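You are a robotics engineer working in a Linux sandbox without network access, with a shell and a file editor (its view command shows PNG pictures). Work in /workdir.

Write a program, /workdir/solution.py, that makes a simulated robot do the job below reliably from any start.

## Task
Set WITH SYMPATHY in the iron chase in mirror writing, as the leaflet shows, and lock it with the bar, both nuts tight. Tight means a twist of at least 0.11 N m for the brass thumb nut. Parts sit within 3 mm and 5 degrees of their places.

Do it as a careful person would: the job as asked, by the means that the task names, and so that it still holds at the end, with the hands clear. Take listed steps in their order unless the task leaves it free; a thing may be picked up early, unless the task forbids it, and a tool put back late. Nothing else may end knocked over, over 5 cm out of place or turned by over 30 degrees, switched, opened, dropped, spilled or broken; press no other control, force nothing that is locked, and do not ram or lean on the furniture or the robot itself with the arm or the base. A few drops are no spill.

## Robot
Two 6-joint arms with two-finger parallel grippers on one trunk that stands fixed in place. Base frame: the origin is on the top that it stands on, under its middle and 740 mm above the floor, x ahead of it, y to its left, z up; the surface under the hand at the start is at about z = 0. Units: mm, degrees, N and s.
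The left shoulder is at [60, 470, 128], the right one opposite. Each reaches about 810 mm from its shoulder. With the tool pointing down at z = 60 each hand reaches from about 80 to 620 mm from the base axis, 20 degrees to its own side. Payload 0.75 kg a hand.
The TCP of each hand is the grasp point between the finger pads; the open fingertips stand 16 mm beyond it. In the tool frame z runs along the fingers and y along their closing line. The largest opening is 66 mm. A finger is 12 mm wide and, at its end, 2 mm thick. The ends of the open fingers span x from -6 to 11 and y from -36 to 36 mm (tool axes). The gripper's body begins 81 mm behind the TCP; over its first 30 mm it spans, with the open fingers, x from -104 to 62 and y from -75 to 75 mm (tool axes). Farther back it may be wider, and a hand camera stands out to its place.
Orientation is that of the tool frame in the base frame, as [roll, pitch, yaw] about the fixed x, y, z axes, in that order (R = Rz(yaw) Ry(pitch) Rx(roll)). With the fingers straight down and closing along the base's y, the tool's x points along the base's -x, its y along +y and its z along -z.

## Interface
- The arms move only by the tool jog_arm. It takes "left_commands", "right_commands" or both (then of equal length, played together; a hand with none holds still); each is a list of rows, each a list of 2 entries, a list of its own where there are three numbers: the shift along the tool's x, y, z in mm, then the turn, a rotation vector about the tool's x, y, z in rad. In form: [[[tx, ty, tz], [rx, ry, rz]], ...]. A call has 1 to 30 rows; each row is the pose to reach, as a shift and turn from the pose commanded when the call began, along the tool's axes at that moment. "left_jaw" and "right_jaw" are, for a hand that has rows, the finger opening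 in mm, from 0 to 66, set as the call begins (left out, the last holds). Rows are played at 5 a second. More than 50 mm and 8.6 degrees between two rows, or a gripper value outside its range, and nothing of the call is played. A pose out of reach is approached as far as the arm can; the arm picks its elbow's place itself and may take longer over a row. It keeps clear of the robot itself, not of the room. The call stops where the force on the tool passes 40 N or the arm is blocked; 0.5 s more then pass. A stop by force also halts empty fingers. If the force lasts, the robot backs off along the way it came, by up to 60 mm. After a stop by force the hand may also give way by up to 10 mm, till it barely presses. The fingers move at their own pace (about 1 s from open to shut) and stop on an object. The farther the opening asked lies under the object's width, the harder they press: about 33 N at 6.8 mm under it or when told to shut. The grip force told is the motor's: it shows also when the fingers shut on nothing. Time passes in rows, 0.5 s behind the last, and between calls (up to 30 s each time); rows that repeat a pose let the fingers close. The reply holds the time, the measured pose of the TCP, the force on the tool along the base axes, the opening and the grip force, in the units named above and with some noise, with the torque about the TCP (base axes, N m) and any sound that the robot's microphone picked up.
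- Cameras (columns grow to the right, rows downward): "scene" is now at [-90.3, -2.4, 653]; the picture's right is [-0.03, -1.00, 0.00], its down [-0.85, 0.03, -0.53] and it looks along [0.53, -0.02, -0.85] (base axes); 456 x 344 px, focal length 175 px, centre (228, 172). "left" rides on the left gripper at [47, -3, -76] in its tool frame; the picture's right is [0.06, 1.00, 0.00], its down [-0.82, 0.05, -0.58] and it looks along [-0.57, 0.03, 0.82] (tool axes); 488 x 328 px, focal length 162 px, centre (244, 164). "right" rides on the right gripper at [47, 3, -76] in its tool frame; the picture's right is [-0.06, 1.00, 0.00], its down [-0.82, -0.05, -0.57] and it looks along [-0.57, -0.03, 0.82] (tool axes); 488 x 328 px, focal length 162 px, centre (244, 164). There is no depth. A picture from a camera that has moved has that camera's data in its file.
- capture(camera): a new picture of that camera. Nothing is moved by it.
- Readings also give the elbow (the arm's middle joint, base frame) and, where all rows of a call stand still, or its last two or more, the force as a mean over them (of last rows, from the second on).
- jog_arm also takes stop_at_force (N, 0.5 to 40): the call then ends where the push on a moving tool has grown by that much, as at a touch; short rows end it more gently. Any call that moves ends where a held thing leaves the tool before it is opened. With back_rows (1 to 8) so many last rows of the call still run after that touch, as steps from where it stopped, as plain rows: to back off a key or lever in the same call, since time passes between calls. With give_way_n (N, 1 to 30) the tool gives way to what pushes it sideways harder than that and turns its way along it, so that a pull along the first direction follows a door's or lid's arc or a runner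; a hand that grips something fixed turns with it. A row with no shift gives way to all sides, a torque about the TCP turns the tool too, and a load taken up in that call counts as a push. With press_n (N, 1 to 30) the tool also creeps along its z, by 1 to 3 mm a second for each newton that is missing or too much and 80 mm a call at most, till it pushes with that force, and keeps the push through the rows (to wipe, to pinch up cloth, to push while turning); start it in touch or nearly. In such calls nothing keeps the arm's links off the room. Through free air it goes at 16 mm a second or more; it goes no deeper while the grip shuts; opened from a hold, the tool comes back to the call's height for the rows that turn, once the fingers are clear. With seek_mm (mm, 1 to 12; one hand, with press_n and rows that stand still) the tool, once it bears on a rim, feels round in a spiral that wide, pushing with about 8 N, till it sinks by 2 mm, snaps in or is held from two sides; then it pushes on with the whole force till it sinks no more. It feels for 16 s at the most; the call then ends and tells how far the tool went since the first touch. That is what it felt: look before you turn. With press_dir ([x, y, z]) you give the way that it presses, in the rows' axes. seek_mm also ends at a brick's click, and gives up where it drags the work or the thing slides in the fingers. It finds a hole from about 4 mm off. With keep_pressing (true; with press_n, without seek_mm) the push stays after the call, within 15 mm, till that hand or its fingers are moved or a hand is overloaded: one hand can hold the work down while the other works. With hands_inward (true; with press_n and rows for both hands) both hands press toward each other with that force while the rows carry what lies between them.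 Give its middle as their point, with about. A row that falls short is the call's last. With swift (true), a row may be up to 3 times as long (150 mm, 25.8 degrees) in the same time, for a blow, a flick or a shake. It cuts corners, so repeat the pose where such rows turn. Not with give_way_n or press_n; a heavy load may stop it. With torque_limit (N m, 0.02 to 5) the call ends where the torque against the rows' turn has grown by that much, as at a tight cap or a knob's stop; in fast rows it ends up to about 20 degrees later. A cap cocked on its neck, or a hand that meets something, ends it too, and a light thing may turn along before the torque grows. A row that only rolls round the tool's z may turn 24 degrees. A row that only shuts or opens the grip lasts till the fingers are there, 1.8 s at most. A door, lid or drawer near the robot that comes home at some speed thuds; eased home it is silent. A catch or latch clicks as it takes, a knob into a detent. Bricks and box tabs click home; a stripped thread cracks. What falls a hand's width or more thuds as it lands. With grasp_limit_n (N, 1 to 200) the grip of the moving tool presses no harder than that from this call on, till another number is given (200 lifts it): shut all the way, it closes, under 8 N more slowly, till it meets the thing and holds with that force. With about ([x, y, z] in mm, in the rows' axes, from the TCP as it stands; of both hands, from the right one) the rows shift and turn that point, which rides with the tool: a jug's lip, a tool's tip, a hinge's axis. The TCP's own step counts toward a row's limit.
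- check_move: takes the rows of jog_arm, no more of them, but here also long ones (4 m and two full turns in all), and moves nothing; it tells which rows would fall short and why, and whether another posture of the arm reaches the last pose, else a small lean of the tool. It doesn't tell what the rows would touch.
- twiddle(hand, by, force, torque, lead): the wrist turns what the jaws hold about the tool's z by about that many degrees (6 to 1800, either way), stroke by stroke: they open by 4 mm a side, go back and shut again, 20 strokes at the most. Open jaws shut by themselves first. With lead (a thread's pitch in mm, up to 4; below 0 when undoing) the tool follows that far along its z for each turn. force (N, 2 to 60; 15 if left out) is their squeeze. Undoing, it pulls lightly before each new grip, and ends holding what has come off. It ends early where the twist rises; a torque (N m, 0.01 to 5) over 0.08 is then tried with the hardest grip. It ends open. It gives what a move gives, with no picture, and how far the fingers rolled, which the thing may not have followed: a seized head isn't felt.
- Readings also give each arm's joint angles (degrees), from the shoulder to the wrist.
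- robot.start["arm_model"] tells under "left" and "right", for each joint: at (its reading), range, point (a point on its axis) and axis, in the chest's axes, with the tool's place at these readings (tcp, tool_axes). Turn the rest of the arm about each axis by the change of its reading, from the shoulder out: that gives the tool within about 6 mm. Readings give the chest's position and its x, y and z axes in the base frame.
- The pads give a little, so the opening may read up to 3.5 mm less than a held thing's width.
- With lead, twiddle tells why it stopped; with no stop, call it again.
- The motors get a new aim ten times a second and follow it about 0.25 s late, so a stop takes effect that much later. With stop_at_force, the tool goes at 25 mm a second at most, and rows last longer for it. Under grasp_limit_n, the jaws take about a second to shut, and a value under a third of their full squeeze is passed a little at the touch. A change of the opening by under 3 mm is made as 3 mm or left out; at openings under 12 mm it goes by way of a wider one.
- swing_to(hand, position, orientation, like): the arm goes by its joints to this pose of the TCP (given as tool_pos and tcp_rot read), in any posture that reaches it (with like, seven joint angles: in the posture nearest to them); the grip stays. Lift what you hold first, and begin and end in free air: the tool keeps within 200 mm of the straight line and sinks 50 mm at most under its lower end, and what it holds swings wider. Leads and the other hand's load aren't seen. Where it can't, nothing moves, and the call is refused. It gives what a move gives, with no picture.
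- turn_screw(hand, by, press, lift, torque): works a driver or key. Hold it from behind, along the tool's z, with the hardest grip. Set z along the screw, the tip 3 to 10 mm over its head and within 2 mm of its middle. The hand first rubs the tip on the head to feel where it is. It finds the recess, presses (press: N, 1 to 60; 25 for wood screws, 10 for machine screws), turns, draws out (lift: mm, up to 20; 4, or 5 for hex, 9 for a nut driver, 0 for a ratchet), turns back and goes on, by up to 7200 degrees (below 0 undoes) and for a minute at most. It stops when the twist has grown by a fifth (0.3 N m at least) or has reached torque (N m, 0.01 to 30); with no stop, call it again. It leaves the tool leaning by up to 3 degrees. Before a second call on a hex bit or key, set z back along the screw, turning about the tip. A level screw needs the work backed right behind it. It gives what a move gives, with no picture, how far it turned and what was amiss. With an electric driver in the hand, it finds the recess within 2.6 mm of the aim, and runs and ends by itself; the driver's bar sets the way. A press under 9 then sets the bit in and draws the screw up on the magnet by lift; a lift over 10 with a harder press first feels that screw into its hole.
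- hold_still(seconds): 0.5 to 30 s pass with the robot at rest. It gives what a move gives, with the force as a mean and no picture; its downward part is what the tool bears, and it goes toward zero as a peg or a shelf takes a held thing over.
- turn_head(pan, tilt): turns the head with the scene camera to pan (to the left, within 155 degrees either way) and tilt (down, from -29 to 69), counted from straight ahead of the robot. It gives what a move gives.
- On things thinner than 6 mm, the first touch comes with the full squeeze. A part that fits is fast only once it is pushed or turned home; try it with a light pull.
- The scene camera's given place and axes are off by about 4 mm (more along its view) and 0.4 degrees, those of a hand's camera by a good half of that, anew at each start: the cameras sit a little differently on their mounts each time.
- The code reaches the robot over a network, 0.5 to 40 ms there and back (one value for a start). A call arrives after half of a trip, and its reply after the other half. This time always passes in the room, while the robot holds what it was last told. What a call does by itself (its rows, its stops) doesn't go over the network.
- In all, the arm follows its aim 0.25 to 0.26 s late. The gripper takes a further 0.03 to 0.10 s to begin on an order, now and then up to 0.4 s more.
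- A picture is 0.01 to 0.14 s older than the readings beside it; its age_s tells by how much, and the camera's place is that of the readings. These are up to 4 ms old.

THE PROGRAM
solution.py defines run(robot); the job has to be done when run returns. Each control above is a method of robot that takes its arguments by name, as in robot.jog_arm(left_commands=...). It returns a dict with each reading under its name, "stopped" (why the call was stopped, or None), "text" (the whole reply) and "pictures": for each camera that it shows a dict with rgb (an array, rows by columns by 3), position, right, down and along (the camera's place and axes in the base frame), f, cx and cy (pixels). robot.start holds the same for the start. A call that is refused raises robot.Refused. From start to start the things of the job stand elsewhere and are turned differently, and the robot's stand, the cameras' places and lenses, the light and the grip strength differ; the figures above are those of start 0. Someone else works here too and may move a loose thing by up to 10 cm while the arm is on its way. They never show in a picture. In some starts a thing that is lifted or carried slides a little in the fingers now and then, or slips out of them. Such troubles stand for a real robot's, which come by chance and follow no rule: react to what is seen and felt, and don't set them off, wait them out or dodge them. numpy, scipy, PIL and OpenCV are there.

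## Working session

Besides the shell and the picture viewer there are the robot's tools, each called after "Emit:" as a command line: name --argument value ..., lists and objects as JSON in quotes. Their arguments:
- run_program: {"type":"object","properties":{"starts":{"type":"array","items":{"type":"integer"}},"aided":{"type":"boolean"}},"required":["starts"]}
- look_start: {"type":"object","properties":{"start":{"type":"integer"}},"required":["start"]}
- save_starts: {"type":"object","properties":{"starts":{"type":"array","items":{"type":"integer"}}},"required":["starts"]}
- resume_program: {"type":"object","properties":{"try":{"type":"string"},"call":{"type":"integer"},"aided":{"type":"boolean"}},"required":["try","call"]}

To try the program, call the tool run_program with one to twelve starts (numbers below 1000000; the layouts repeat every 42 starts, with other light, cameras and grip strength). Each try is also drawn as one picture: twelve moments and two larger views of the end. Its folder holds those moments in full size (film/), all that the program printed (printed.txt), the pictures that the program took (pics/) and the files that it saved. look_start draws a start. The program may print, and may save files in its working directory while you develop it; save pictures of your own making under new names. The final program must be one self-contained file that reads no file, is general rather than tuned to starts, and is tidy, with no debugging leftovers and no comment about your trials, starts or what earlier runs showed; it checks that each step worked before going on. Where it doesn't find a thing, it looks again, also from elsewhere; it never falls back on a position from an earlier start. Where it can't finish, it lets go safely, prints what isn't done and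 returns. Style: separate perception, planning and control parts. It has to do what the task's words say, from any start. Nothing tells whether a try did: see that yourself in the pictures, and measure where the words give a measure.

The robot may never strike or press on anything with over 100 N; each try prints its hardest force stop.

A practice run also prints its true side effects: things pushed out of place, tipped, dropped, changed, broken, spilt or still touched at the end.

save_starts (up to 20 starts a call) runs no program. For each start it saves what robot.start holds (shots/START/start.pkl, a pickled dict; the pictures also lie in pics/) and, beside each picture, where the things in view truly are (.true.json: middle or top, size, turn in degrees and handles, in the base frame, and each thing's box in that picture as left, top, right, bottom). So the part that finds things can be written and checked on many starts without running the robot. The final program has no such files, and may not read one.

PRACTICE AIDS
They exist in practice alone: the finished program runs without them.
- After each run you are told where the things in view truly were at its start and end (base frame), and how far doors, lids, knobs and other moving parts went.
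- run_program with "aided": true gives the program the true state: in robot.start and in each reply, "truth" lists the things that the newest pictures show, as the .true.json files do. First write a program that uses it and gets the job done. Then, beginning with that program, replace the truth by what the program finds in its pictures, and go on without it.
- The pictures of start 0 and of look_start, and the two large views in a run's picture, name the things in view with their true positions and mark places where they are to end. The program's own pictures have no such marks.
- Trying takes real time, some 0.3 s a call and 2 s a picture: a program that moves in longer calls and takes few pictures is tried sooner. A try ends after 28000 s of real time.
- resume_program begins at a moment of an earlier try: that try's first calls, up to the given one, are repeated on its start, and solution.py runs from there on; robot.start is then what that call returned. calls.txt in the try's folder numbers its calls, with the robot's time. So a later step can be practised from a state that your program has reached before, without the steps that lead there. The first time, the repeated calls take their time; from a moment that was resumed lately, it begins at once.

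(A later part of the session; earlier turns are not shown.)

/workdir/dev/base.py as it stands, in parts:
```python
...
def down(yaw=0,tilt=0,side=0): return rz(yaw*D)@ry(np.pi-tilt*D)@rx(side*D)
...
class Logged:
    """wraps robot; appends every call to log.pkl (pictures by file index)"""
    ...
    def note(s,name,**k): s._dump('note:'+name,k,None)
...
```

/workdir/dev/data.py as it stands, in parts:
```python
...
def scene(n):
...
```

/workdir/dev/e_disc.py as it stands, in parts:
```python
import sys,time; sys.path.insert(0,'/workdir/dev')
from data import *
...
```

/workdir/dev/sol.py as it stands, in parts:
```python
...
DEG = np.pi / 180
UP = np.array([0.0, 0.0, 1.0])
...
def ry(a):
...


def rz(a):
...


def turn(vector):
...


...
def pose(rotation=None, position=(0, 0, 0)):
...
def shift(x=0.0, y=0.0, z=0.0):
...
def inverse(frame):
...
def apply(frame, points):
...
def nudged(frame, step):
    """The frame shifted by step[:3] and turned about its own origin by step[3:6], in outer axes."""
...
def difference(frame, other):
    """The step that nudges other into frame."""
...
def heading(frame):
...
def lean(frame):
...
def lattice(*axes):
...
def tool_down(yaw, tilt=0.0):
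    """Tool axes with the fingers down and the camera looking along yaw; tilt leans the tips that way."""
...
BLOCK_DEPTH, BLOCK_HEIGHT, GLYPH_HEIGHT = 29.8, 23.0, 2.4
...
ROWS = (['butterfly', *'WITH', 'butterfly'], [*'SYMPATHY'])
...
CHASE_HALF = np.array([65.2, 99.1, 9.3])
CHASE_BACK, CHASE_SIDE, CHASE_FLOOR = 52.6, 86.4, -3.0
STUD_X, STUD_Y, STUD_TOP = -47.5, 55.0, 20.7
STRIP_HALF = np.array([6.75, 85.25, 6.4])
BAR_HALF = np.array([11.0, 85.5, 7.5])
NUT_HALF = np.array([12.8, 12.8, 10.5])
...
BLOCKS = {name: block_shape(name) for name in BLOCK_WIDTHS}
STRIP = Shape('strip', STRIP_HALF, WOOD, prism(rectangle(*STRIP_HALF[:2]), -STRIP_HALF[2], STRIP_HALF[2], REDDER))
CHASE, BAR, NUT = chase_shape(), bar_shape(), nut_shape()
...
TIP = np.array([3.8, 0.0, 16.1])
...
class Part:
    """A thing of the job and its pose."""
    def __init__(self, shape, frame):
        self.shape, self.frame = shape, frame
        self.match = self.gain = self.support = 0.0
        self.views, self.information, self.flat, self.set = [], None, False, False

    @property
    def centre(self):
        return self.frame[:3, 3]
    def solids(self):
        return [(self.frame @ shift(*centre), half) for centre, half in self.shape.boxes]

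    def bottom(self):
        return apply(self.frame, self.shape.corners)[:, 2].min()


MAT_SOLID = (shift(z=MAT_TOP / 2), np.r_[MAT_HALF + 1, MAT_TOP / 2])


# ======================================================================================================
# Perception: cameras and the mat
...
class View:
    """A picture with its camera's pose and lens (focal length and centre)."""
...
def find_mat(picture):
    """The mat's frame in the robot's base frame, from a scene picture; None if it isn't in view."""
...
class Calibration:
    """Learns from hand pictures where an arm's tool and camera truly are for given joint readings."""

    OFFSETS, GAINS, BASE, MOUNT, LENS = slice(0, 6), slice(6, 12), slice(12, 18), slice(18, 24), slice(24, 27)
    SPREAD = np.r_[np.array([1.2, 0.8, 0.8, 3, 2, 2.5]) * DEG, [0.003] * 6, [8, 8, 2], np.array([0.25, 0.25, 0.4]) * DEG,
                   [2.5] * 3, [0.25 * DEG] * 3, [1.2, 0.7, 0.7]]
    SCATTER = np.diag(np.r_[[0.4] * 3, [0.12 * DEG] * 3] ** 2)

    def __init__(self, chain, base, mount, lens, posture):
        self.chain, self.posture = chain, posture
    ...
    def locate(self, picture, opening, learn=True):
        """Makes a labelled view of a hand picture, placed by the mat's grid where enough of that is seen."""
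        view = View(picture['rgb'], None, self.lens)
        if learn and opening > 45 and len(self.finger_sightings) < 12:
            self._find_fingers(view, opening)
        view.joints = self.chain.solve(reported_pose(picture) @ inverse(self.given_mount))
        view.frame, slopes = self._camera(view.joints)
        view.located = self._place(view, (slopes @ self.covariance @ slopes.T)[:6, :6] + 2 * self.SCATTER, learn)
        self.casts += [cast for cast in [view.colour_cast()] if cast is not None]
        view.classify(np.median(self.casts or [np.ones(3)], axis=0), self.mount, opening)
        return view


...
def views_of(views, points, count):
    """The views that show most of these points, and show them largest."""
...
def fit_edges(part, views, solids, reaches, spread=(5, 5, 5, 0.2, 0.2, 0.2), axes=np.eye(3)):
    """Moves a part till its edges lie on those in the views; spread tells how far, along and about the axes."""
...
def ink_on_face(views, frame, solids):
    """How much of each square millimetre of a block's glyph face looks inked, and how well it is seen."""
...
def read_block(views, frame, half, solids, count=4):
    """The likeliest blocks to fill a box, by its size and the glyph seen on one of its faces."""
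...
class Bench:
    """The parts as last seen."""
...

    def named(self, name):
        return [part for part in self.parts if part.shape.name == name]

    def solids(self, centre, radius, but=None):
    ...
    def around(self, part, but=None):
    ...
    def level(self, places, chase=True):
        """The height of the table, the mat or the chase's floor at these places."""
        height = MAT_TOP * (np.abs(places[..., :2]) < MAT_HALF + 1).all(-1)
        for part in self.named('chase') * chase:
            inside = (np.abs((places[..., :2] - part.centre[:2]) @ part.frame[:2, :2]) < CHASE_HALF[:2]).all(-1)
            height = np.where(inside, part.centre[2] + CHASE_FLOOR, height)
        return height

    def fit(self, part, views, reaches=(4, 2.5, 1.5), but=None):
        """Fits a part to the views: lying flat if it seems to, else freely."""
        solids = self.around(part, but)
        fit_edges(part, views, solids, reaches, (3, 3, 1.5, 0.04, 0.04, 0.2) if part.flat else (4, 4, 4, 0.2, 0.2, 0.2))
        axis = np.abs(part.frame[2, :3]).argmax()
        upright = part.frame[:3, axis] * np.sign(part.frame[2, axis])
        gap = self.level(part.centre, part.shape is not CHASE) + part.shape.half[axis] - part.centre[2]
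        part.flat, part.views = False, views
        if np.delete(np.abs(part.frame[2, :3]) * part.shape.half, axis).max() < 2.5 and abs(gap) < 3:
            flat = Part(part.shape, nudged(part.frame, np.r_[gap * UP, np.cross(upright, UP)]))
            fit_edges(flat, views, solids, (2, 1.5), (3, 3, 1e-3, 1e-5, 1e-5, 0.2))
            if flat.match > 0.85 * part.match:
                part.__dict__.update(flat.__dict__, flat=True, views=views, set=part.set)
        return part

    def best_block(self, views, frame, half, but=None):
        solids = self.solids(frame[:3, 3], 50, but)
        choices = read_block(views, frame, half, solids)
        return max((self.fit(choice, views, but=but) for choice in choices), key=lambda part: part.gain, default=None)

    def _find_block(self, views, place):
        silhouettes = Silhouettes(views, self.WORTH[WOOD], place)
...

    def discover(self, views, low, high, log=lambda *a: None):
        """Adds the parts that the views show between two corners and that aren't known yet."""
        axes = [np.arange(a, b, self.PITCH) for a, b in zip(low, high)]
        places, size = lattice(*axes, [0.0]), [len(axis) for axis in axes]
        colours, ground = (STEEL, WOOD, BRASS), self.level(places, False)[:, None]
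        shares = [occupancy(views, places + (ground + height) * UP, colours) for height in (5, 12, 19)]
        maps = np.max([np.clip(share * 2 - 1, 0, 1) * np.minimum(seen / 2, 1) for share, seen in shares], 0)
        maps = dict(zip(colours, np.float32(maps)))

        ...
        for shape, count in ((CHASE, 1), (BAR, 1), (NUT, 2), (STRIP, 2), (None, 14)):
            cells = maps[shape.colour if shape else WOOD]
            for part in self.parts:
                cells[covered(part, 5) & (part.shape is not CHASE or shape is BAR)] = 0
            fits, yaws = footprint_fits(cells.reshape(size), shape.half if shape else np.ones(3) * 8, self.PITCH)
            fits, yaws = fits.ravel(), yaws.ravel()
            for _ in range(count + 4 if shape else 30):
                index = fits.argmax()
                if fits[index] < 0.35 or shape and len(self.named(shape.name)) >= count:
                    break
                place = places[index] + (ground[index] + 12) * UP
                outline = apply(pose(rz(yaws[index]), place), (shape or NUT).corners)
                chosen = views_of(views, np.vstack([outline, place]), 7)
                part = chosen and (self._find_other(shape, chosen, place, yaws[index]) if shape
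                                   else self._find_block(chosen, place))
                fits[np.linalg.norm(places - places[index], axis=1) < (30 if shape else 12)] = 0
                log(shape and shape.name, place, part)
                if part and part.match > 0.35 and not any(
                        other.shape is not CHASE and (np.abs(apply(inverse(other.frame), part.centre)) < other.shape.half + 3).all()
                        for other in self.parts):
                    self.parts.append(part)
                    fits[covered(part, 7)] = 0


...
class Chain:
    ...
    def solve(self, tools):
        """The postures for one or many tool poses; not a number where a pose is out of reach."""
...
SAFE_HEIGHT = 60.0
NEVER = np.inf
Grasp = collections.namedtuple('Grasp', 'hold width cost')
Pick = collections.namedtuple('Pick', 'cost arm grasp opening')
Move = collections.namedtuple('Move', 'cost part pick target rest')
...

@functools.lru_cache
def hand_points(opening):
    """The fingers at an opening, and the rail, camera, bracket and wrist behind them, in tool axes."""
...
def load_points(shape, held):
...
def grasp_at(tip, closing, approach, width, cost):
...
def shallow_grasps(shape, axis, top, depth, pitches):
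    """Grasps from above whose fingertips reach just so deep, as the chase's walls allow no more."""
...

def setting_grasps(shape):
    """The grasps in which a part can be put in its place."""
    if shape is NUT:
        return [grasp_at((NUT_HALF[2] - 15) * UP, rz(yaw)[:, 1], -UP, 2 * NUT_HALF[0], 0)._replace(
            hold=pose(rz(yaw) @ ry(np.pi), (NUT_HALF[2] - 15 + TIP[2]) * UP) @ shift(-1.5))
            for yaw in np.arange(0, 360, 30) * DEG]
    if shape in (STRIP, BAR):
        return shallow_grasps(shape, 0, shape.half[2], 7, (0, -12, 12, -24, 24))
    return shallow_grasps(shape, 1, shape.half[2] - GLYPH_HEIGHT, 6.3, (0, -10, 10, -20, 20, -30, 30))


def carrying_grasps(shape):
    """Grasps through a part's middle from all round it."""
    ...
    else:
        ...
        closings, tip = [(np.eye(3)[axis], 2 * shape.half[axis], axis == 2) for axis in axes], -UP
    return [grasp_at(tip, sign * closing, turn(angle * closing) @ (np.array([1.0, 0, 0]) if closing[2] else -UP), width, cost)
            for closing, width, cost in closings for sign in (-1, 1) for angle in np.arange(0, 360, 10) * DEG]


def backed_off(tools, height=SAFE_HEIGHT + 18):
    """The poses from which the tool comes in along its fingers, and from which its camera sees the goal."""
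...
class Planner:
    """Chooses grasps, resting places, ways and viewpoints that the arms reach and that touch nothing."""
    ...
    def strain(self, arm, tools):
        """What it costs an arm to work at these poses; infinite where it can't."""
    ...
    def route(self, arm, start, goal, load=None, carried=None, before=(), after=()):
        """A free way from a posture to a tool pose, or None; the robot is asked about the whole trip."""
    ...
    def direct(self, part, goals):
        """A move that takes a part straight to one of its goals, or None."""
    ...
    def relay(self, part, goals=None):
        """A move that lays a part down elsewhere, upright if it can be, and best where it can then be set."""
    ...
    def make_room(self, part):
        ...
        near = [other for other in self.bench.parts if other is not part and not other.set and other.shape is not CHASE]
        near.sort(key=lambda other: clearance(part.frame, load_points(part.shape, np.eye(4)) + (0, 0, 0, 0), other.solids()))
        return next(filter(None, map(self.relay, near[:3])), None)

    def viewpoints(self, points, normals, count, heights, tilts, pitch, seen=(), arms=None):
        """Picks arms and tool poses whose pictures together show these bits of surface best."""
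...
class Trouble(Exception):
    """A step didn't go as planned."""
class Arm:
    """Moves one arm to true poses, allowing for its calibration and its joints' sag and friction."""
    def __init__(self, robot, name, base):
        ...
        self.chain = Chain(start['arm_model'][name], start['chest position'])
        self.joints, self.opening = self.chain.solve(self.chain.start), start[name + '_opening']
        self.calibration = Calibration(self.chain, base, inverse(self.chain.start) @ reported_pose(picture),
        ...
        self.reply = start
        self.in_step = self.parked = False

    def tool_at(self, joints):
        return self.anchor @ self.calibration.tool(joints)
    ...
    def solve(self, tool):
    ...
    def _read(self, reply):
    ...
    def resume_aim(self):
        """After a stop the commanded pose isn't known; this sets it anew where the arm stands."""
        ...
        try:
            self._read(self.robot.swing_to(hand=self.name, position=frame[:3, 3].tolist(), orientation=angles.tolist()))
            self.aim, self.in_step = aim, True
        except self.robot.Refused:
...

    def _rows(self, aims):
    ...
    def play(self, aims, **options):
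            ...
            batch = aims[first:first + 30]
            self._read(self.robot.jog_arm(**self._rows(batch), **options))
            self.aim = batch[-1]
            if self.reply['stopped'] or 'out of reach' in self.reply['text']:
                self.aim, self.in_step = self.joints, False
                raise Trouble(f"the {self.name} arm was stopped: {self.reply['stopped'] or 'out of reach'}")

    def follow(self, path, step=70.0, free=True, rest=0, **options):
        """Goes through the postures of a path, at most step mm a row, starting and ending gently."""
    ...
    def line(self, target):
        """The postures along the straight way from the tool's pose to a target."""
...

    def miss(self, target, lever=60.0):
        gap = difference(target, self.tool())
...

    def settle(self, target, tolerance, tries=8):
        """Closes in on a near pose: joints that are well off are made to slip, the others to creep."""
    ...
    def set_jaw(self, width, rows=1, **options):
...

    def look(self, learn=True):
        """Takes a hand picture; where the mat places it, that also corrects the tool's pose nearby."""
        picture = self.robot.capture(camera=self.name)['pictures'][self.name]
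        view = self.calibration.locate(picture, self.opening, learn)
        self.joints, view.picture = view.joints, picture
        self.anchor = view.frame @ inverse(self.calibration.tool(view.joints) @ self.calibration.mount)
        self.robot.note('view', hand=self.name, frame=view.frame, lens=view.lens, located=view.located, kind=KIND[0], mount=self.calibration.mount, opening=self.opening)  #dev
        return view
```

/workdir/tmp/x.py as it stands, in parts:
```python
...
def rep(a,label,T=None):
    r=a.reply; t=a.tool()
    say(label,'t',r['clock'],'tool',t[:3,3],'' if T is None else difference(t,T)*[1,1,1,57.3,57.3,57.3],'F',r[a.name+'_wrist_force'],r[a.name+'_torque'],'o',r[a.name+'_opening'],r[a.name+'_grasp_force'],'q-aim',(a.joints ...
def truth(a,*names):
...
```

```bash
cd /workdir; python3 - <<'E'
import re
def sub(f,a,b,n=1):
    s=open(f).read(); assert s.count(a)>=1,(f,a); open(f,'w').write(s.replace(a,b) if n==0 else s.replace(a,b,n))
# shapes: slots
sub('src/20_shapes.py',"""        self.match = self.gain = self.support = 0.0
        self.views, self.information, self.flat, self.set = [], None, False, False
""","""        self.match = self.gain = self.support = 0.0
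        self.views, self.information = [], None
        self.flat = self.set = self.sure = False
        self.studies = 0
""")
sub('src/20_shapes.py',"""    def bottom(self):
        return apply(self.frame, self.shape.corners)[:, 2].min()

""","")
open('src/20_shapes.py','a').write('''

Slot = collections.namedtuple('Slot', 'shape frame spare')


def lay_out():
    """The parts' places in the chase in the leaflet's order, with the room left beside each."""
    slots, x = [], CHASE_BACK
    for row in ROWS:
        y = -CHASE_SIDE
        for shape in map(BLOCKS.get, row):
            y += 2 * shape.half[0]
            middle = x - BLOCK_DEPTH / 2, y - shape.half[0], CHASE_FLOOR + shape.half[2]
            slots.append(Slot(shape, pose(rz(-np.pi / 2), middle), CHASE_SIDE - y))
        x -= BLOCK_DEPTH + 2 * STRIP_HALF[0]
        slots.append(Slot(STRIP, shift(x + STRIP_HALF[0], 0, CHASE_FLOOR + STRIP_HALF[2]), x - STUD_X - 3))
    slots.append(Slot(BAR, shift(STUD_X, 0, CHASE_FLOOR + BAR_HALF[2]), 0))
    return slots + [Slot(NUT, shift(STUD_X, y, CHASE_FLOOR + 2 * BAR_HALF[2] + NUT_HALF[2]), 0) for y in (-STUD_Y, STUD_Y)]


def symmetries(shape):
    step = 30 if shape is NUT else 180 if shape in (STRIP, BAR, BLOCKS['I']) else 360
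    return [pose(rz(yaw * DEG)) for yaw in range(0, 360, step)]


SLOTS = lay_out()
NEEDED = collections.Counter([CHASE] + [slot.shape for slot in SLOTS])
''')
s=open('src/20_shapes.py').read().replace("""        return [(self.frame @ shift(*centre), half) for centre, half in self.shape.boxes]

MAT_SOLID""","""        return [(self.frame @ shift(*centre), half) for centre, half in self.shape.boxes]


MAT_SOLID""").replace("MAT_TOP / 2])\n\n\nSlot","MAT_TOP / 2])\nSlot"); open('src/20_shapes.py','w').write(s)

# parts
f='src/40_parts.py'
sub(f,"""        axis = np.abs(part.frame[2, :3]).argmax()
""","""        if part.shape in (STRIP, BAR):
            rolls = [part.frame @ pose(ry(angle * DEG)) for angle in range(0, 360, 90 if part.shape is STRIP else 180)]
            part.frame = min(rolls, key=lean)
        axis = np.abs(part.frame[2, :3]).argmax()
""")
sub(f,"""                part.__dict__.update(flat.__dict__, flat=True, views=views, set=part.set)
        return part
""","""                part.frame, part.match, part.gain, part.flat = flat.frame, flat.match, flat.gain, True
        part.sure = part.match > 0.55
        return part

    def track(self, part, view, reaches=(4, 2.5, 1.5)):
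        \"\"\"Fits a part to a new view, starting from where it was. Returns how far off that was, None if it isn't there.\"\"\"
        spread = (3, 3, 1e-3, 1e-5, 1e-5, 0.1) if part.flat else (2.5, 2.5, 1.2, 0.05, 0.05, 0.1)
        found = fit_edges(Part(part.shape, part.frame), [view], self.around(part), reaches, spread)
        self.last = found  #dev
        if found.match < 0.5:
            return None
        moved = np.linalg.norm(apply(found.frame, part.shape.corners) - apply(part.frame, part.shape.corners), axis=1).max()
        self.move(part, found.frame)
        part.views = part.views[-7:] * int(moved < 2.5) + [view]
        return moved

    def move(self, part, frame):
        \"\"\"Gives a part a new pose; the chase takes along what is set in it.\"\"\"
        for other in self.parts if part.shape is CHASE else ():
            if other.set:
                other.frame = frame @ inverse(part.frame) @ other.frame
        part.frame = frame
""")
sub(f,"""        choices = read_block(views, frame, half, solids)
        return max((self.fit(choice, views, but=but) for choice in choices), key=lambda part: part.gain, default=None)

    def _find_block(self, views, place):""","""        choices = [self.fit(choice, views, but=but) for choice in read_block(views, frame, half, solids)]
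        if not choices:
            return None
        block = max(choices, key=lambda part: part.gain)
        (ink, weight), glyph = ink_on_face(views, block.frame, solids), block.shape.ink
        block.sure = block.sure and weight @ (glyph * (2 * ink - glyph)) > 0.5 * glyph @ glyph
        return block

    def find_block(self, views, place):""")
sub(f,"self._find_block(chosen","self.find_block(chosen")
sub(f,"    def discover(self, views, low, high, log=lambda *a: None):","    def discover(self, views, low, high):")
sub(f,"                log(shape and shape.name, place, part)\n","                say('   seed', shape and shape.name, place, part and desc(part))  #dev\n")
sub(f,"""    def named(self, name):
        return [part for part in self.parts if part.shape.name == name]
""","""    def of(self, shape):
        return [part for part in self.parts if part.shape is shape]

    @property
    def chase(self):
        return self.of(CHASE)[0]
""")
sub(f,"self.named('chase')","self.of(CHASE)"); sub(f,"len(self.named(shape.name))","len(self.of(shape))")

# plan
f='src/60_plan.py'
sub(f,"""        return [grasp_at((NUT_HALF[2] - 15) * UP, rz(yaw)[:, 1], -UP, 2 * NUT_HALF[0], 0)._replace(
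            hold=pose(rz(yaw) @ ry(np.pi), (NUT_HALF[2] - 15 + TIP[2]) * UP) @ shift(-1.5))
            for yaw in np.arange(0, 360, 30) * DEG]
    if shape in (STRIP, BAR):
        return shallow_grasps(shape, 0, shape.half[2], 7, (0, -12, 12, -24, 24))
""","""        return [Grasp(yaw @ NUT_HOLD @ shift(-1), 2 * NUT_HALF[0], 0) for yaw in symmetries(NUT)]
    if shape is BAR:
        return shallow_grasps(shape, 0, shape.half[2], 9, (0, -12, 12, -24, 24))
    if shape is STRIP:
        return slid(shallow_grasps(shape, 0, shape.half[2], 6, (0, -12, 12, -24, 24)), (0, -22, 22))
""")
sub(f,"""def setting_grasps(shape):""","""def slid(grasps, distances):
    return [Grasp(shift(y=distance) @ hold, width, cost + abs(distance) / 20)
            for distance in distances for hold, width, cost in grasps]


@functools.lru_cache
def setting_grasps(shape):""")
sub(f,"""def carrying_grasps(shape):""","""@functools.lru_cache
def carrying_grasps(shape):""")
sub(f,"""    return [grasp_at(tip, sign * closing, turn(angle * closing) @ (np.array([1.0, 0, 0]) if closing[2] else -UP), width, cost)
            for closing, width, cost in closings for sign in (-1, 1) for angle in np.arange(0, 360, 10) * DEG]
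""","""    grasps = [grasp_at(tip, sign * closing, turn(angle * closing) @ (np.eye(3)[0] if closing[2] else -UP), width, cost)
              for closing, width, cost in closings for sign in (-1, 1) for angle in np.arange(0, 360, 10) * DEG]
    return slid(grasps, (0, -35, 35, -70, 70)) if shape is STRIP else grasps
""")
sub(f,"NEVER = np.inf\n","NEVER = np.inf\nNUT_HOLD = pose(ry(np.pi), (NUT_HALF[2] - 15 + TIP[2]) * UP)\n")
sub(f," + (0, 0, 0, 0)","")
sub(f,"""    def viewpoints(self""","""    def next_move(self, parts, goals):
        \"\"\"The next move toward having one of the parts at a goal: straight there, by way of the mat, or of a neighbour.\"\"\"
        for plan in (lambda part: self.direct(part, goals), lambda part: self.relay(part, goals), self.make_room):
            moves = list(filter(None, map(plan, parts)))
            if moves:
                return min(moves, key=lambda move: move.cost)
        return None

    def easiest(self, tools):
        \"\"\"The arm and the one of these tool poses that suit each other best.\"\"\"
        choices = [(cost + arm.parked + np.abs(arm.solve(tool) - arm.joints)[5] / 3, arm, tool)
                   for arm in self.arms for cost, tool in zip(self.strain(arm, np.array(tools)), tools) if cost < NEVER]
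        return min(choices, key=lambda choice: choice[0])[1:] if choices else None

    def viewpoints(self""")

# arm
f='src/70_arm.py'
sub(f,"""        self.in_step = self.parked = False
""","""        self.in_step = self.parked = False
        self.load = self.held = None
""")
sub(f,"""            self._read(self.robot.swing_to(hand=self.name, position=frame[:3, 3].tolist(), orientation=angles.tolist()))
""","""            self._read(self.robot.swing_to(hand=self.name, position=frame[:3, 3].tolist(), orientation=angles.tolist(),
                                           like=self.reply[self.name + '_joint angles']))
""")
sub(f,"""            self._read(self.robot.jog_arm(**self._rows(batch), **options))
""","""            try:
                self._read(self.robot.jog_arm(**self._rows(batch), **options))
            except self.robot.Refused as refusal:
                raise Trouble(f'a move of the {self.name} arm was refused: {refusal}')
""")
sub(f,"""    def miss(self""","""    def reach(self, target, step=20.0, **options):
        self.follow(self.line(target), step, **options)

    def creep(self, target, step=5.0):
        \"\"\"A slow straight move that may end in touch with something.\"\"\"
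        self.reach(target, step, free=False, stop_at_force=22)

    def miss(self""")
sub(f,"""        view = self.calibration.locate(picture, self.opening, learn)
""","""        view = self.calibration.locate(picture, self.opening, self.load is None)
""")
sub(f,"def look(self, learn=True):","def look(self):")
sub(f,"""        self.robot.note('view'""","""        if self.load:
            self.load.frame = self.tool() @ self.held
        self.robot.note('view'""")
sub(f,"""    def look(self)""","""    def twiddle(self, **options):
        try:
            self._read(self.robot.twiddle(hand=self.name, **options))
        except self.robot.Refused as refusal:
            raise Trouble(f'turning was refused: {refusal}')
        self.aim, self.in_step, reply = self.joints, False, self.reply
        self.resume_aim()
        return reply

    def look(self)""")
E
cat > src/80_job.py <<'E'


class Scout:
    """Moves the hands about and keeps the bench's parts up to date from their pictures."""

    LOW, HIGH = np.array([-225.0, -480.0]), np.array([205.0, 480.0])

    def __init__(self, robot):
        base = inverse(self._find_mat(robot))
        self.bench = Bench()
        self.arms = [Arm(robot, name, base) for name in ('left', 'right')]
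        self.planner = Planner(self.bench, self.arms, base)

    @staticmethod
    def _find_mat(robot):
        mat = find_mat(robot.start['pictures']['scene'])
        for pan, tilt in itertools.product((0, 25, -25), (58, 45)):
            if mat is None:
                robot.turn_head(pan=pan, tilt=tilt)
                mat = find_mat(robot.capture(camera='scene')['pictures']['scene'])
        if mat is None:
            raise Trouble('the mat was not found')
        return mat

    def _go(self, arm, goal, **options):
        if not arm.in_step:
            arm.resume_aim()
        if np.linalg.norm(goal[:3, 3] - arm.tool()[:3, 3]) > 150:
            arm.anchor = np.eye(4)
        load = load_points(arm.load.shape, arm.held) if arm.load else None
        path = self.planner.route(arm, arm.joints, goal, load, arm.load)
        if path is None:
            raise Trouble(f'no free way for the {arm.name} arm')
        arm.parked = False
        arm.follow(path, 50 if arm.load else 70, rest=1, **options)

    def park(self, arm):
        if not arm.parked:
            self._go(arm, arm.calibration.shoulder @ pose(tool_down(0), (250, 0, 90)))
            arm.parked = True

    def travel(self, arm, goal, jaw=None):
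        """Takes a hand to a pose through free air, with the other arm out of the way."""
        for other in self.arms:
            if other is not arm:
                self.park(other)
        self._go(arm, goal, **({} if jaw is None else {arm.name + '_jaw': jaw}))

    def back_off(self, arm):
        """Draws a hand out of the parts along its fingers, then up."""
        if not arm.in_step:
            arm.resume_aim()
        tool = arm.tool()
        if apply(tool, TIP)[2] < SAFE_HEIGHT:
            arm.reach(tool @ shift(z=-12), 7)
            arm.reach(backed_off(tool), rest=1)

    def observe(self, stations):
        """The views from these arms and tool poses."""
        views = []
        for arm in sorted(self.arms, key=lambda arm: arm.parked):
            goals = [tool for taker, tool in stations if taker is arm]
            while goals:
                goals.sort(key=lambda tool: -np.abs((arm.solve(tool) - arm.joints) * (3, 3, 3, 1, 1, 0.8)).max())
                try:
                    self.travel(arm, goals.pop(), 66)
                    views.append(arm.look())
                    say('  view', arm.name, arm.tool()[:3, 3], views[-1].located, len(arm.calibration.sightings), difference(arm.tool(), arm.calibration.tool(arm.joints)) * DD)  #dev
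                except Trouble as trouble:
                    say('  view failed', trouble)  #dev
                    self.back_off(arm)
        return views

    def calibrate(self):
        """Lets each arm learn its errors from the mat, starting at a corner, where no grid line can be mistaken."""
        views = []
        for arm, side in zip(self.arms, (1, -1)):
            for x, y, yaw, tilt in ((-20, 310, 45, 0), (30, 400, -60, -12), (-60, 330, -20, 12), (60, 270, 80, 0)):
                choices = [pose(tool_down(side * (yaw + more) * DEG, tilt * DEG), (x, side * y, 135)) for more in (0, -30, 30, -60)]
                views += self.observe([(arm, tool) for tool in choices if self.planner.strain(arm, tool) < NEVER][:1])
        return views

    def survey(self, low, high, views=()):
        """Looks over the table between two corners, forgets the loose parts that are gone and adds new ones."""
        low, high = np.maximum(low, self.LOW), np.minimum(high, self.HIGH)
        points = lattice(*[np.linspace(a, b, int((b - a) / 35) + 2) for a, b in zip(low, high)], [20.0])
        count = 3 + int(np.prod(high - low) / 26000)
        stations = self.planner.viewpoints(points, UP, count, (120,), (-15, 0, 15, 30), 25 + count * 1.5, views)
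        views = list(views) + self.observe(stations)
        if len(views) > count:
            views = [arm.calibration.locate(view.picture, view.opening, False)
                     for arm in self.arms for view in views if view.calibration is arm.calibration]
        for part in [part for part in self.bench.parts if not part.set and part.shape is not CHASE]:
            if (part.centre[:2] > low).all() and (part.centre[:2] < high).all():
                chosen = views_of(views, apply(part.frame, part.shape.corners), 7)
                if not chosen or self.bench.fit(part, chosen).match < 0.5:
                    self.bench.parts.remove(part)
        self.bench.discover(views, low, high)
        for part in [part for part in self.bench.parts if not part.sure and not part.studies]:
            self.study(part)
        say('bench', *['\n    ' + desc(part) for part in self.bench.parts])  #dev

    def study(self, part):
        """Looks at a part from several sides and reads it anew; drops it from the bench if nothing is there."""
        faces = np.vstack([np.eye(3), -np.eye(3)])
        normals = faces @ part.frame[:3, :3].T
        shown = normals[:, 2] > -0.5
        points = apply(part.frame, faces * part.shape.half)
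        stations = self.planner.viewpoints(points[shown], normals[shown], 3, (80, 110), (-15, 0, 15, 30, 45), 25, part.views)
        views = part.views[-5:] + self.observe(stations)
        say('study', desc(part))  #dev
        self.bench.parts.remove(part)
        if part.shape.name in BLOCKS:
            found = [self.bench.best_block(views, part.frame, part.shape.half), self.bench.find_block(views, part.centre)]
        else:
            found = [self.bench.fit(Part(part.shape, part.frame), views, (7, 4, 2.5, 1.5))]
        best = max(filter(None, found), key=lambda other: other.gain, default=None)
        say('   ->', *[other and desc(other) for other in found])  #dev
        if best and best.match > 0.42:
            best.studies = part.studies + 1
            self.bench.parts.append(best)

    def search(self, shape, place):
        """Looks for a missing part in ever wider circles."""
        say('search', shape.name, place)  #dev
        count = len(self.bench.parts)
        for radius in (45, 135, 1000):
            radius += shape.half.max() - 15
            self.survey(place[:2] - radius, place[:2] + radius)
            if len(self.bench.parts) > count:
                return

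    def lose(self, part, place):
        self.bench.parts.remove(part)
        self.search(part.shape, place)

    def check_chase(self, view):
        """Measures the chase in a view; False if it isn't where it was."""
        chase = self.bench.chase
        chase.flat = True
        moved = self.bench.track(chase, view, (3, 1.5))
        if moved is None or moved > 2:
            moved = self.bench.track(chase, view, (10, 6, 3, 1.5))
        say('    chase', view.located, moved, desc(self.bench.last))  #dev
        return moved is not None

    def find_chase(self):
        """Finds the chase after it has been moved, with what is set in it."""
        old = self.bench.chase
        filling = [part for part in self.bench.parts if part.set]
        self.bench.parts = [part for part in self.bench.parts if part not in filling + [old]]
        self.survey(old.centre[:2] - 220, old.centre[:2] + 220)
        new = (self.bench.of(CHASE) or [old])[0]
        self.bench.parts = [part for part in self.bench.parts if not within(part, new)] + filling + [old]
        self.bench.move(old, new.frame)


def within(part, chase):
    return (np.abs(apply(inverse(chase.frame), part.centre))[:2] < CHASE_HALF[:2]).all()


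class Setter:
    """Picks the parts and sets them in the chase."""

    def __init__(self, scout):
        self.scout, self.bench, self.planner = scout, scout.bench, scout.planner
        self.filled = [None] * len(SLOTS)

    def offset(self, part, slot):
        """A part's shift and turn from its place, in the chase's axes."""
        frame = inverse(self.bench.chase.frame) @ part.frame
        step = min((difference(frame @ turned, slot.frame) for turned in symmetries(part.shape)), key=lambda step: abs(step[5]))
        return step * (1, 1, 1, 1, 1, part.shape is not NUT)

    def take(self, move):
        """Checks that the part is as expected, grips it and lifts it."""
        part, (_, arm, grasp, opening) = move.part, move.pick
        self.scout.travel(arm, backed_off(part.frame @ grasp.hold), opening)
        KIND[0] = 'pick'  #dev
        moved = self.bench.track(part, arm.look())
        say('    pick', moved, desc(self.bench.last))  #dev
        if moved is None:
            self.scout.lose(part, part.centre)
        if moved is None or moved > 4:
            raise Trouble(f'the {part.shape.name} was not where it had been seen')
        goal = part.frame @ grasp.hold
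        arm.reach(goal @ shift(z=-22))
        arm.settle(goal @ shift(z=-22), 1.2, 3)
        arm.creep(goal)
        rep(arm, '    at', goal)  #dev
        if arm.miss(goal) > 3.5 or arm.settle(goal, 0.9, 3) > 2.5:
            raise Trouble(f'the fingers did not get round the {part.shape.name}')
        arm.set_jaw(0, 2)
        rep(arm, '    shut', goal)  #dev
        if not -4.5 < arm.opening - grasp.width < 1.5:
            arm.set_jaw(opening)
            raise Trouble(f'the grip on the {part.shape.name} failed')
        held = inverse(arm.tool()) @ part.frame
        held = nudged(held, np.r_[0, -held[1, 3], 0, np.cross(held[:3, :3] @ grasp.hold[:3, 1], (0, 1, 0))])
        arm.load, arm.held, part.set, part.views = part, held, False, []
        tool = arm.tool()
        arm.reach(shift(z=15) @ tool, 8, free=False)
        arm.reach(shift(z=max(SAFE_HEIGHT - part.centre[2] + part.shape.half.min() + 10, 30)) @ tool, free=False)

    def check_load(self, arm):
        """Measures in a new picture how the part sits in the fingers. Returns the view."""
        KIND[0] = 'held'  #dev
        view, part = arm.look(), arm.load
        tool = arm.tool()
        tries = []
        for reaches in ((4, 2.5, 1.5), (12, 8, 4, 2.5, 1.5)):
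            if not tries or tries[0].match < 0.6:
                tries.append(fit_edges(Part(part.shape, part.frame), [view], [], reaches, (3, 0.3, 1.5, 0.01, 0.1, 0.015), tool[:3, :3]))
        best = max(tries, key=lambda found: found.gain)
        say('    held', f'm{best.match:.2f} n{best.support:.0f}', difference(inverse(tool) @ best.frame, arm.held) * DD, arm.opening)  #dev
        if best.match < 0.4:
            raise Trouble(f'the {part.shape.name} is not seen in the fingers')
        part.frame, arm.held = best.frame, inverse(tool) @ best.frame
        return view

    def let_go(self, arm, spare=11):
        part = arm.load
        part.frame, part.flat = arm.tool() @ arm.held, False
        arm.set_jaw(arm.opening + spare)
        arm.load = None
        self.scout.back_off(arm)

    def check_rest(self, arm, part, expected):
        """Finds a part that has just been put down."""
        KIND[0] = 'rest'  #dev
        view = arm.look()
        if within(part, self.bench.chase):
            self.scout.check_chase(view)
        part.frame = expected
        self.bench.fit(part, [view], (5, 3, 2, 1.5))
        say('    rest', desc(part), difference(part.frame, expected) * DD)  #dev
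        if not part.sure:
            self.scout.study(part)
            if not any(np.linalg.norm(other.centre - part.centre) < 10 for other in self.bench.parts):
                self.scout.search(part.shape, part.centre)
            raise Trouble(f'the {part.shape.name} did not stay where it was put')

    def lay_down(self, arm, target, rest):
        part = arm.load
        self.scout.travel(arm, shift(z=55) @ target @ inverse(arm.held))
        self.check_load(arm)
        goal = shift(z=0.7) @ target @ inverse(arm.held)
        arm.reach(shift(z=14) @ goal)
        arm.creep(goal)
        rep(arm, '    down', goal)  #dev
        self.let_go(arm)
        self.check_rest(arm, part, rest)

    def _tool(self, arm, target, x, y, z, roll=0.0):
        """The tool's pose that has the load so far from a target, in the chase's axes."""
        return self.bench.chase.frame @ nudged(target, np.array([x, y, z, roll, 0, 0])) @ inverse(arm.held)

    def _aim(self, arm):
        if not self.scout.check_chase(self.check_load(arm)):
            raise Trouble('the chase is not where it was')

    def _lower(self, arm, target, *offset):
        goal = self._tool(arm, target, *offset)
        arm.creep(goal)
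        rep(arm, '    low', goal)  #dev
        if arm.miss(goal) > 3:
            raise Trouble(f'the {arm.load.shape.name} met something on its way down')

    def set_block(self, arm, index, target):
        """Lowers a block beside its place and slides it against the back and its neighbour."""
        spare = SLOTS[index].spare
        neighbour = index > 0 and SLOTS[index - 1].shape is not STRIP
        gap = max(self.offset(self.filled[index - 1], SLOTS[index - 1])[1], 0) if neighbour else 0
        if spare > 10:
            entry, slides = (-4, gap + 4), [(1.5, gap + 3), (1, -1.8)]
        else:
            entry, slides = (-BLOCK_DEPTH - 4, spare - 4), [(-BLOCK_DEPTH - 3, spare + 1.2), (1.5, spare + 0.6), (1, 1)]
        self.scout.travel(arm, self._tool(arm, target, *entry, 45))
        self._aim(arm)
        arm.reach(self._tool(arm, target, *entry, 28), 12)
        self._lower(arm, target, *entry, 0.8)
        for slide in slides:
            arm.creep(self._tool(arm, target, *slide, 0.8), 4)
            rep(arm, '    slide', self._tool(arm, target, 0, 0, 0))  #dev
        self.let_go(arm)

    def set_strip(self, arm, index, target):
        """Dips one end of a strip in, touches the wall with it, and lays the strip a finger's room from the type."""
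        back = min(SLOTS[index].spare - 1.3, 15)
        entry, roll = -back + 4 * (back < 15), 3 * DEG
        self.scout.travel(arm, self._tool(arm, target, entry, 2.5, 45))
        self._aim(arm)
        arm.reach(self._tool(arm, target, entry, 2.5, 30, roll), 12)
        self._lower(arm, target, entry, 2.5, 12.3, roll)
        arm.creep(self._tool(arm, target, entry, -2.3, 12.3, roll), 3)
        rep(arm, '    slide', self._tool(arm, target, entry, -2.3, 12.3, roll))  #dev
        self._lower(arm, target, -back, -1, 3)
        self.let_go(arm, 5)

    def push_strip(self, part, slot):
        """Pushes a strip that lies in the chase up to the type, with shut fingers."""
        x, _, _, _, _, yaw = self.offset(part, slot)
        touch = self.bench.chase.frame @ slot.frame @ shift(-STRIP_HALF[0] - 6, 0, 4 - STRIP_HALF[2])
        choice = self.planner.easiest([touch @ pose(tool_down(side * np.pi / 2)) @ shift(*-TIP) for side in (-1, 1)])
        if choice is None:
            raise Trouble('the strip is out of reach')
        arm, tool = choice
        tool = inverse(self.bench.chase.frame) @ tool
        self.scout.travel(arm, self.bench.chase.frame @ shift(x - 5, 0, 55) @ tool, 0)
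        self.scout.check_chase(arm.look())
        chase = self.bench.chase.frame
        arm.reach(chase @ shift(x - 5, 0, 16) @ tool)
        for ahead in (x - 5, 2.5, -4):
            arm.creep(chase @ shift(ahead) @ tool)
            rep(arm, '    push', chase @ tool)  #dev
        self.scout.back_off(arm)
        self.check_rest(arm, part, chase @ slot.frame)

    def thread_on(self, arm, target, holes):
        """Brings the load's holes over the studs and lowers it a little, again and again till they are in."""
        above = STUD_TOP - target[2, 3] + arm.load.shape.half[2]
        feet = np.array([(0, y, -arm.load.shape.half[2]) for y in holes])
        self.scout.travel(arm, self._tool(arm, target, 0, 0, above + 22))
        self._aim(arm)
        for attempt in range(14):
            dither = rz(2.4 * attempt)[:2, 0] * 0.25 * max(attempt - 2, 0) ** 0.5 * 2
            arm.reach(self._tool(arm, target, *dither, above + 2.5), 6)
            self._aim(arm)
            arm.settle(self._tool(arm, target, *dither, above + 2), 0.45)
            rep(arm, '    over', self._tool(arm, target, *dither, above + 2))  #dev
            arm.creep(self._tool(arm, target, *dither, above - 3.5), 2)
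            rep(arm, '    peck', self._tool(arm, target, *dither, above - 3.5))  #dev
            self._aim(arm)
            holes_at = apply(inverse(self.bench.chase.frame) @ arm.load.frame, feet)
            say('    holes', (holes_at - (STUD_X, 0, STUD_TOP)).ravel())  #dev
            if holes_at[:, 2].max() < STUD_TOP - 1.7:
                return
        raise Trouble(f'the {arm.load.shape.name} would not go on')

    def set_bar(self, arm, index, target):
        self.thread_on(arm, target, (-STUD_Y, STUD_Y))
        arm.creep(self._tool(arm, target, 0, 0, 7), 3)
        rep(arm, '    low', self._tool(arm, target, 0, 0, 7))  #dev
        self.let_go(arm, 5)

    def set_nut(self, arm, index, target):
        self.thread_on(arm, target, (0,))
        part = arm.load
        self.tighten(arm, part, target)

    def tighten(self, arm, part, target):
        pass

    def fill(self, index):
        """Makes one move toward having a slot filled."""
        slot = SLOTS[index]
        loose = [part for part in self.bench.of(slot.shape) if not part.set]
        for part in loose:
            step = self.offset(part, slot)
            if slot.shape is STRIP and -25 < step[0] < -1.2 and abs(step[2]) < 2 and np.abs(step[3:5]).max() < 2 * DEG:
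                return self.push_strip(part, slot)
        inside = [part for part in self.bench.parts if not part.set and part.shape is not CHASE and within(part, self.bench.chase)]
        strays = [part for part in inside if part not in loose]
        parts = [part for part in loose if part in inside] or [part for part in loose if part.sure] or loose
        if not strays and not parts:
            return self.look_for(slot.shape)
        goals = [self.bench.chase.frame @ slot.frame @ turned for turned in symmetries(slot.shape)]
        t0 = time.process_time()  #dev
        move = self.planner.relay(strays[0]) if strays else self.planner.next_move(parts, goals)
        if move is None:
            raise Trouble(f'no way was found to grip the {slot.shape.name}')
        arm = move.pick.arm
        say(f'move {index} {desc(move.part)} {arm.name} cost {move.cost:.1f} open {move.pick.opening} tilt {lean(move.part.frame @ move.pick.grasp.hold @ pose(ry(np.pi))) / DEG:.0f}', 'direct' if move.rest is None else move.target[:3, 3], f'cpu {time.process_time() - t0:.1f}')  #dev
        self.carry(move, index)

    def carry(self, move, index):
        part, arm, origin = move.part, move.pick.arm, move.part.frame
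        target = inverse(self.bench.chase.frame) @ move.target
        try:
            self.take(move)
            if move.rest is not None:
                return self.lay_down(arm, move.target, move.rest)
            {STRIP: self.set_strip, BAR: self.set_bar, NUT: self.set_nut}.get(part.shape, self.set_block)(arm, index, target)
            self.check_rest(arm, part, part.frame)
        except Trouble:
            self.planner.failures.append((arm, origin @ move.pick.grasp.hold))
            self.recover(arm, origin)
            raise

    def recover(self, arm, origin):
        """Gets a hand clear after trouble; what it still holds goes back, what it lost is looked for."""
        part, where = arm.load, arm.tool()[:3, 3]
        if part and (arm.opening < 5 or 'left the tool' in str(arm.reply['stopped'])):
            arm.load = None
        self.scout.back_off(arm)
        if arm.load:
            self.lay_down(arm, origin, origin)
        elif part:
            self.scout.lose(part, where)

    def look_for(self, shape):
        doubtful = [part for part in self.bench.parts if not part.sure and not part.set]
        if doubtful:
            self.scout.study(min(doubtful, key=lambda part: part.studies))
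        else:
            self.scout.survey(self.scout.LOW, self.scout.HIGH)

    def is_home(self, part, slot, tolerance):
        step = self.offset(part, slot)
        return np.linalg.norm(step[:3]) < tolerance and np.linalg.norm(step[3:]) < 3 * DEG

    def work(self):
        for index, slot in enumerate(SLOTS):
            for attempt in range(10):
                home = [part for part in self.bench.of(slot.shape) if not part.set and self.is_home(part, slot, 2.0 + (slot.spare < 4))]
                if home:
                    say('HOME', index, slot.shape.name, self.offset(home[0], slot) * DD, 't', max(arm.reply['clock'] for arm in self.scout.arms), f'cpu {time.process_time():.0f}')  #dev
                    self.filled[index], home[0].set = home[0], True
                    break
                if index >= STOP[0]: return  #dev
                try:
                    self.fill(index)
                except Trouble as trouble:
                    say('TROUBLE', trouble)  #dev
            else:
                raise Trouble(f'the {slot.shape.name} could not be set')


def run(robot):
    robot = Logged(robot)  #dev
    scout = Scout(robot)
    try:
        scout.survey(scout.LOW, scout.HIGH, scout.calibrate())
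        Setter(scout).work()
    except Trouble as trouble:
        print('Not done:', trouble)
    for arm in scout.arms:
        scout.park(arm)
E
python3 - <<'E'
f='/workdir/src/30_camera.py'; s=open(f).read()
s=s.replace("""        view = View(picture['rgb'], None, self.lens)
""","""        view = View(picture['rgb'], None, self.lens)
        view.calibration, view.picture, view.opening = self, picture, opening
"""); open(f,'w').write(s)
f='/workdir/src/70_arm.py'; s=open(f).read()
s=s.replace("self.joints, view.picture = view.joints, picture","self.joints = view.joints"); open(f,'w').write(s)
E
cat > dev/devhead.py <<'E'


import sys, time, pickle, os
sys.path.insert(0, '/workdir/dev')
from base import Logged
np.set_printoptions(precision=2, suppress=True, linewidth=200)
cv2.setNumThreads(1)
_log = open('dev.txt' if '/runs/' in os.getcwd() else os.environ.get('DEVLOG', '/dev/null'), 'w', buffering=1)
KIND, STOP, DD = ['survey'], [99], np.array([1, 1, 1, 57.3, 57.3, 57.3])
def say(*a): print(*a, file=_log)
def desc(p): return f"{p.shape.name}({p.centre[0]:.1f},{p.centre[1]:.1f},{p.centre[2]:.1f}) y{heading(p.frame)/DEG:.0f} t{lean(p.frame)/DEG:.0f} m{p.match:.2f} g{p.gain:.0f} v{len(p.views)}{'F' * p.flat}{'?' * (not p.sure)}"
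def rep(a, label, T):
    r = a.reply; t = a.tool()
    say(label, 't', r['clock'], (difference(t, T) * DD).round(1), 'F', r[a.name + '_wrist_force'], 'o', r[a.name + '_opening'], r[a.name + '_grasp_force'])
E
cat > dev/build.sh <<'E'
#!/bin/bash
# build.sh [extra python line] : dev build; build.sh final : tidy build
cd /workdir
cat src/*.py dev/devhead.py > dev/sol.py
if [ "$1" = final ]; then cat src/*.py | grep -v '#dev$' > solution.py
elif [ -f "$1" ]; then cat dev/sol.py "$1" > solution.py
else (cat dev/sol.py; echo "$1") > solution.py; fi
python3 -c "import ast;ast.parse(open('solution.py').read())"; python3 -m pyflakes solution.py 2>/dev/null | head
E
sed -i 's/^def desc.*$//; s/B.discover(V,(-230,-500),(175,500),.*$/B.discover(V,(-225,-480),(205,480))/' dev/e_disc.py
dev/build.sh "STOP[0]=3"; cat > tmp/plan0.py <<'E'
import sys; sys.path.insert(0,'/workdir/dev')
from e_disc import *
import sol
class Fake:
    class Refused(Exception): pass
    def __init__(s,n): s.start=pickle.load(open(f'/workdir/shots/{n}/start.pkl','rb'))
    def check_move(s,**k): return {'text':'ok'}
n=int(sys.argv[1]); r=Fake(n); sc=Scout(r)
for a in sc.arms: a.joints=a.solve(a.calibration.shoulder @ pose(tool_down(0), (250, 0, 90)))
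t=time.time(); pts=lattice(*[np.linspace(a, b, int((b - a) / 35) + 2) for a, b in zip(sc.LOW,sc.HIGH)], [20.0])
st=sc.planner.viewpoints(pts,UP,18,(120,),(-15,0,15,30),52); print(time.time()-t,[(a.name[0],*T[:2,3].round().astype(int).tolist()) for a,T in st])
V,T,yc=scene(n); sc.bench.discover([v for v in V],sc.LOW,sc.HIGH)
for slot in SLOTS:
    goals=[sc.bench.chase.frame@slot.frame@s for s in symmetries(slot.shape)]
    for p in sc.bench.of(slot.shape)[:1]:
        t=time.time(); m=sc.planner.next_move([p],goals)
        print(desc(p),m and (m.pick.arm.name,round(m.cost,1),m.pick.opening,round(lean(m.part.frame@m.pick.grasp.hold@pose(ry(np.pi)))/DEG),m.rest is not None and (m.target[:3,3],round(lean(m.rest)/DEG))),round(time.time()-t,2))
E
python3 tmp/plan0.py 7
```

```text
0.6065895557403564 [('l', -17, 40), ('l', 35, 352), ('r', 87, -272), ('r', -69, -376), ('l', -69, 248), ('l', -69, -64), ('l', 87, -116), ('l', 87, 196), ('l', -173, 40), ('l', -121, 300), ('r', -121, -324), ('l', -17, 404), ('r', 35, -428), ('l', 139, -64), ('r', -173, -220), ('l', 139, 300), ('r', 139, -376), ('l', 35, 40)]
butterfly(-37.0,420.2,11.5) y-10 t0 m0.85 g202 v7F ('left', np.float64(0.4), 44, 0, False) 0.03
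W(-151.4,303.3,18.7) y-131 t24 m0.80 g156 v5 ('left', np.float64(4.2), 43, 27, (array([-46.  , 225.  ,  24.91]), 0)) 0.18
I(130.8,-3.0,22.5) y26 t0 m0.77 g136 v7F ('left', np.float64(0.6), 44, 10, False) 0.03
T(86.8,-333.0,22.5) y-37 t0 m0.78 g129 v7F ('right', np.float64(3.7), 44, 30, False) 0.03
butterfly(-37.0,420.2,11.5) y-10 t0 m0.85 g202 v7F ('left', np.float64(0.4), 44, 0, False) 0.03
strip(44.8,-290.0,17.4) y-0 t0 m0.88 g206 v7F ('right', np.float64(2.5), 28, 24, False) 0.05
S(-66.9,133.1,22.5) y158 t0 m0.82 g227 v7F ('left', np.float64(0.2), 44, 0, False) 0.04
Y(-65.8,-329.9,22.5) y-62 t0 m0.88 g241 v7F ('right', np.float64(0.5), 44, 10, False) 0.03
M(-133.9,196.1,22.5) y6 t0 m0.80 g236 v7F ('left', np.float64(0.3), 44, 0, False) 0.04
A(-169.6,76.4,14.9) y-94 t90 m0.71 g65 v7F? ('left', np.float64(5.8), 37, 40, (array([-46.  , 225.  ,  24.91]), 0)) 0.2
T(86.8,-333.0,22.5) y-37 t0 m0.78 g129 v7F ('right', np.float64(3.7), 44, 30, False) 0.02
Y(-65.8,-329.9,22.5) y-62 t0 m0.88 g241 v7F ('left', np.float64(4.3), 44, 30, False) 0.03
strip(44.8,-290.0,17.4) y-0 t0 m0.88 g206 v7F ('right', np.float64(2.0), 28, 12, False) 0.05
bar(71.8,0.1,18.5) y-0 t0 m0.84 g222 v7F ('left', np.float64(0.1), 36, 0, False) 0.04
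nut(76.9,-125.9,21.5) y0 t0 m0.89 g125 v7F ('left', np.float64(1.3), 40, 10, (array([ -69. , -175. ,   21.5]), 0)) 0.74
nut(76.9,-125.9,21.5) y0 t0 m0.89 g125 v7F ('left', np.float64(1.6), 40, 10, (array([ -69. , -175. ,   21.5]), 0)) 0.79
```

Emit:
run_program --starts '[11]' --aided true

```text
start 11: the program ran to its end; ended at 186 s after 210 calls; force stops 0; side effects: none; picture: runs/018_start11/film.png
truly, at the start (base frame, mm): iron chase middle [297.0, 135.0, 26.0], turned -90.0 degrees; butterfly block middle [178.0, -136.0, 12.0], turned 94.0 degrees; letter w block middle [245.0, 424.0, 23.0], turned -91.0 degrees; letter i block middle [359.0, -78.0, 23.0], turned 70.0 degrees; letter t block middle [245.0, 336.0, 23.0], turned 13.0 degrees; letter h block middle [172.0, 109.0, 12.0], turned 38.0 degrees; butterfly block middle [190.0, 553.0, 12.0], turned -3.0 degrees; letter s block middle [205.0, 307.0, 23.0], turned -16.0 degrees; letter y block middle [470.0, -186.0, 23.0], turned 16.0 degrees; letter m block middle [376.0, 269.0, 23.0], turned -52.0 degrees; letter p block middle [211.0, -251.0, 23.0], turned 123.0 degrees; letter a block middle [246.0, 560.0, 12.0], turned -171.0 degrees; letter t block middle [419.0, -155.0, 23.0], turned -9.0 degrees; letter h block middle [315.0, 350.0, 23.0], turned 14.0 degrees; letter y block middle [269.0, -179.0, 23.0], turned 6.0 degrees; spacing strip middle [415.0, 463.0, 18.0], turned -109.0 degrees
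truly, at the end (base frame, mm): iron chase middle [298.0, 135.0, 26.0], turned -90.0 degrees; butterfly block middle [178.0, -136.0, 12.0], turned 94.0 degrees; letter w block middle [335.0, 108.0, 29.0], turned -90.0 degrees; letter i block middle [335.0, 129.0, 29.0], turned 90.0 degrees; letter t block middle [245.0, 336.0, 23.0], turned 13.0 degrees; letter h block middle [172.0, 109.0, 12.0], turned 38.0 degrees; butterfly block middle [335.0, 71.0, 29.0], turned -90.0 degrees; letter s block middle [205.0, 307.0, 23.0], turned -16.0 degrees; letter y block middle [470.0, -186.0, 23.0], turned 16.0 degrees; letter m block middle [376.0, 269.0, 23.0], turned -52.0 degrees; letter p block middle [211.0, -251.0, 23.0], turned 123.0 degrees; letter a block middle [246.0, 560.0, 12.0], turned -171.0 degrees; letter t block middle [419.0, -155.0, 23.0], turned -9.0 degrees; letter h block middle [315.0, 350.0, 23.0], turned 14.0 degrees; letter y block middle [269.0, -179.0, 23.0], turned 6.0 degrees; spacing strip middle [415.0, 463.0, 18.0], turned -109.0 degrees
```

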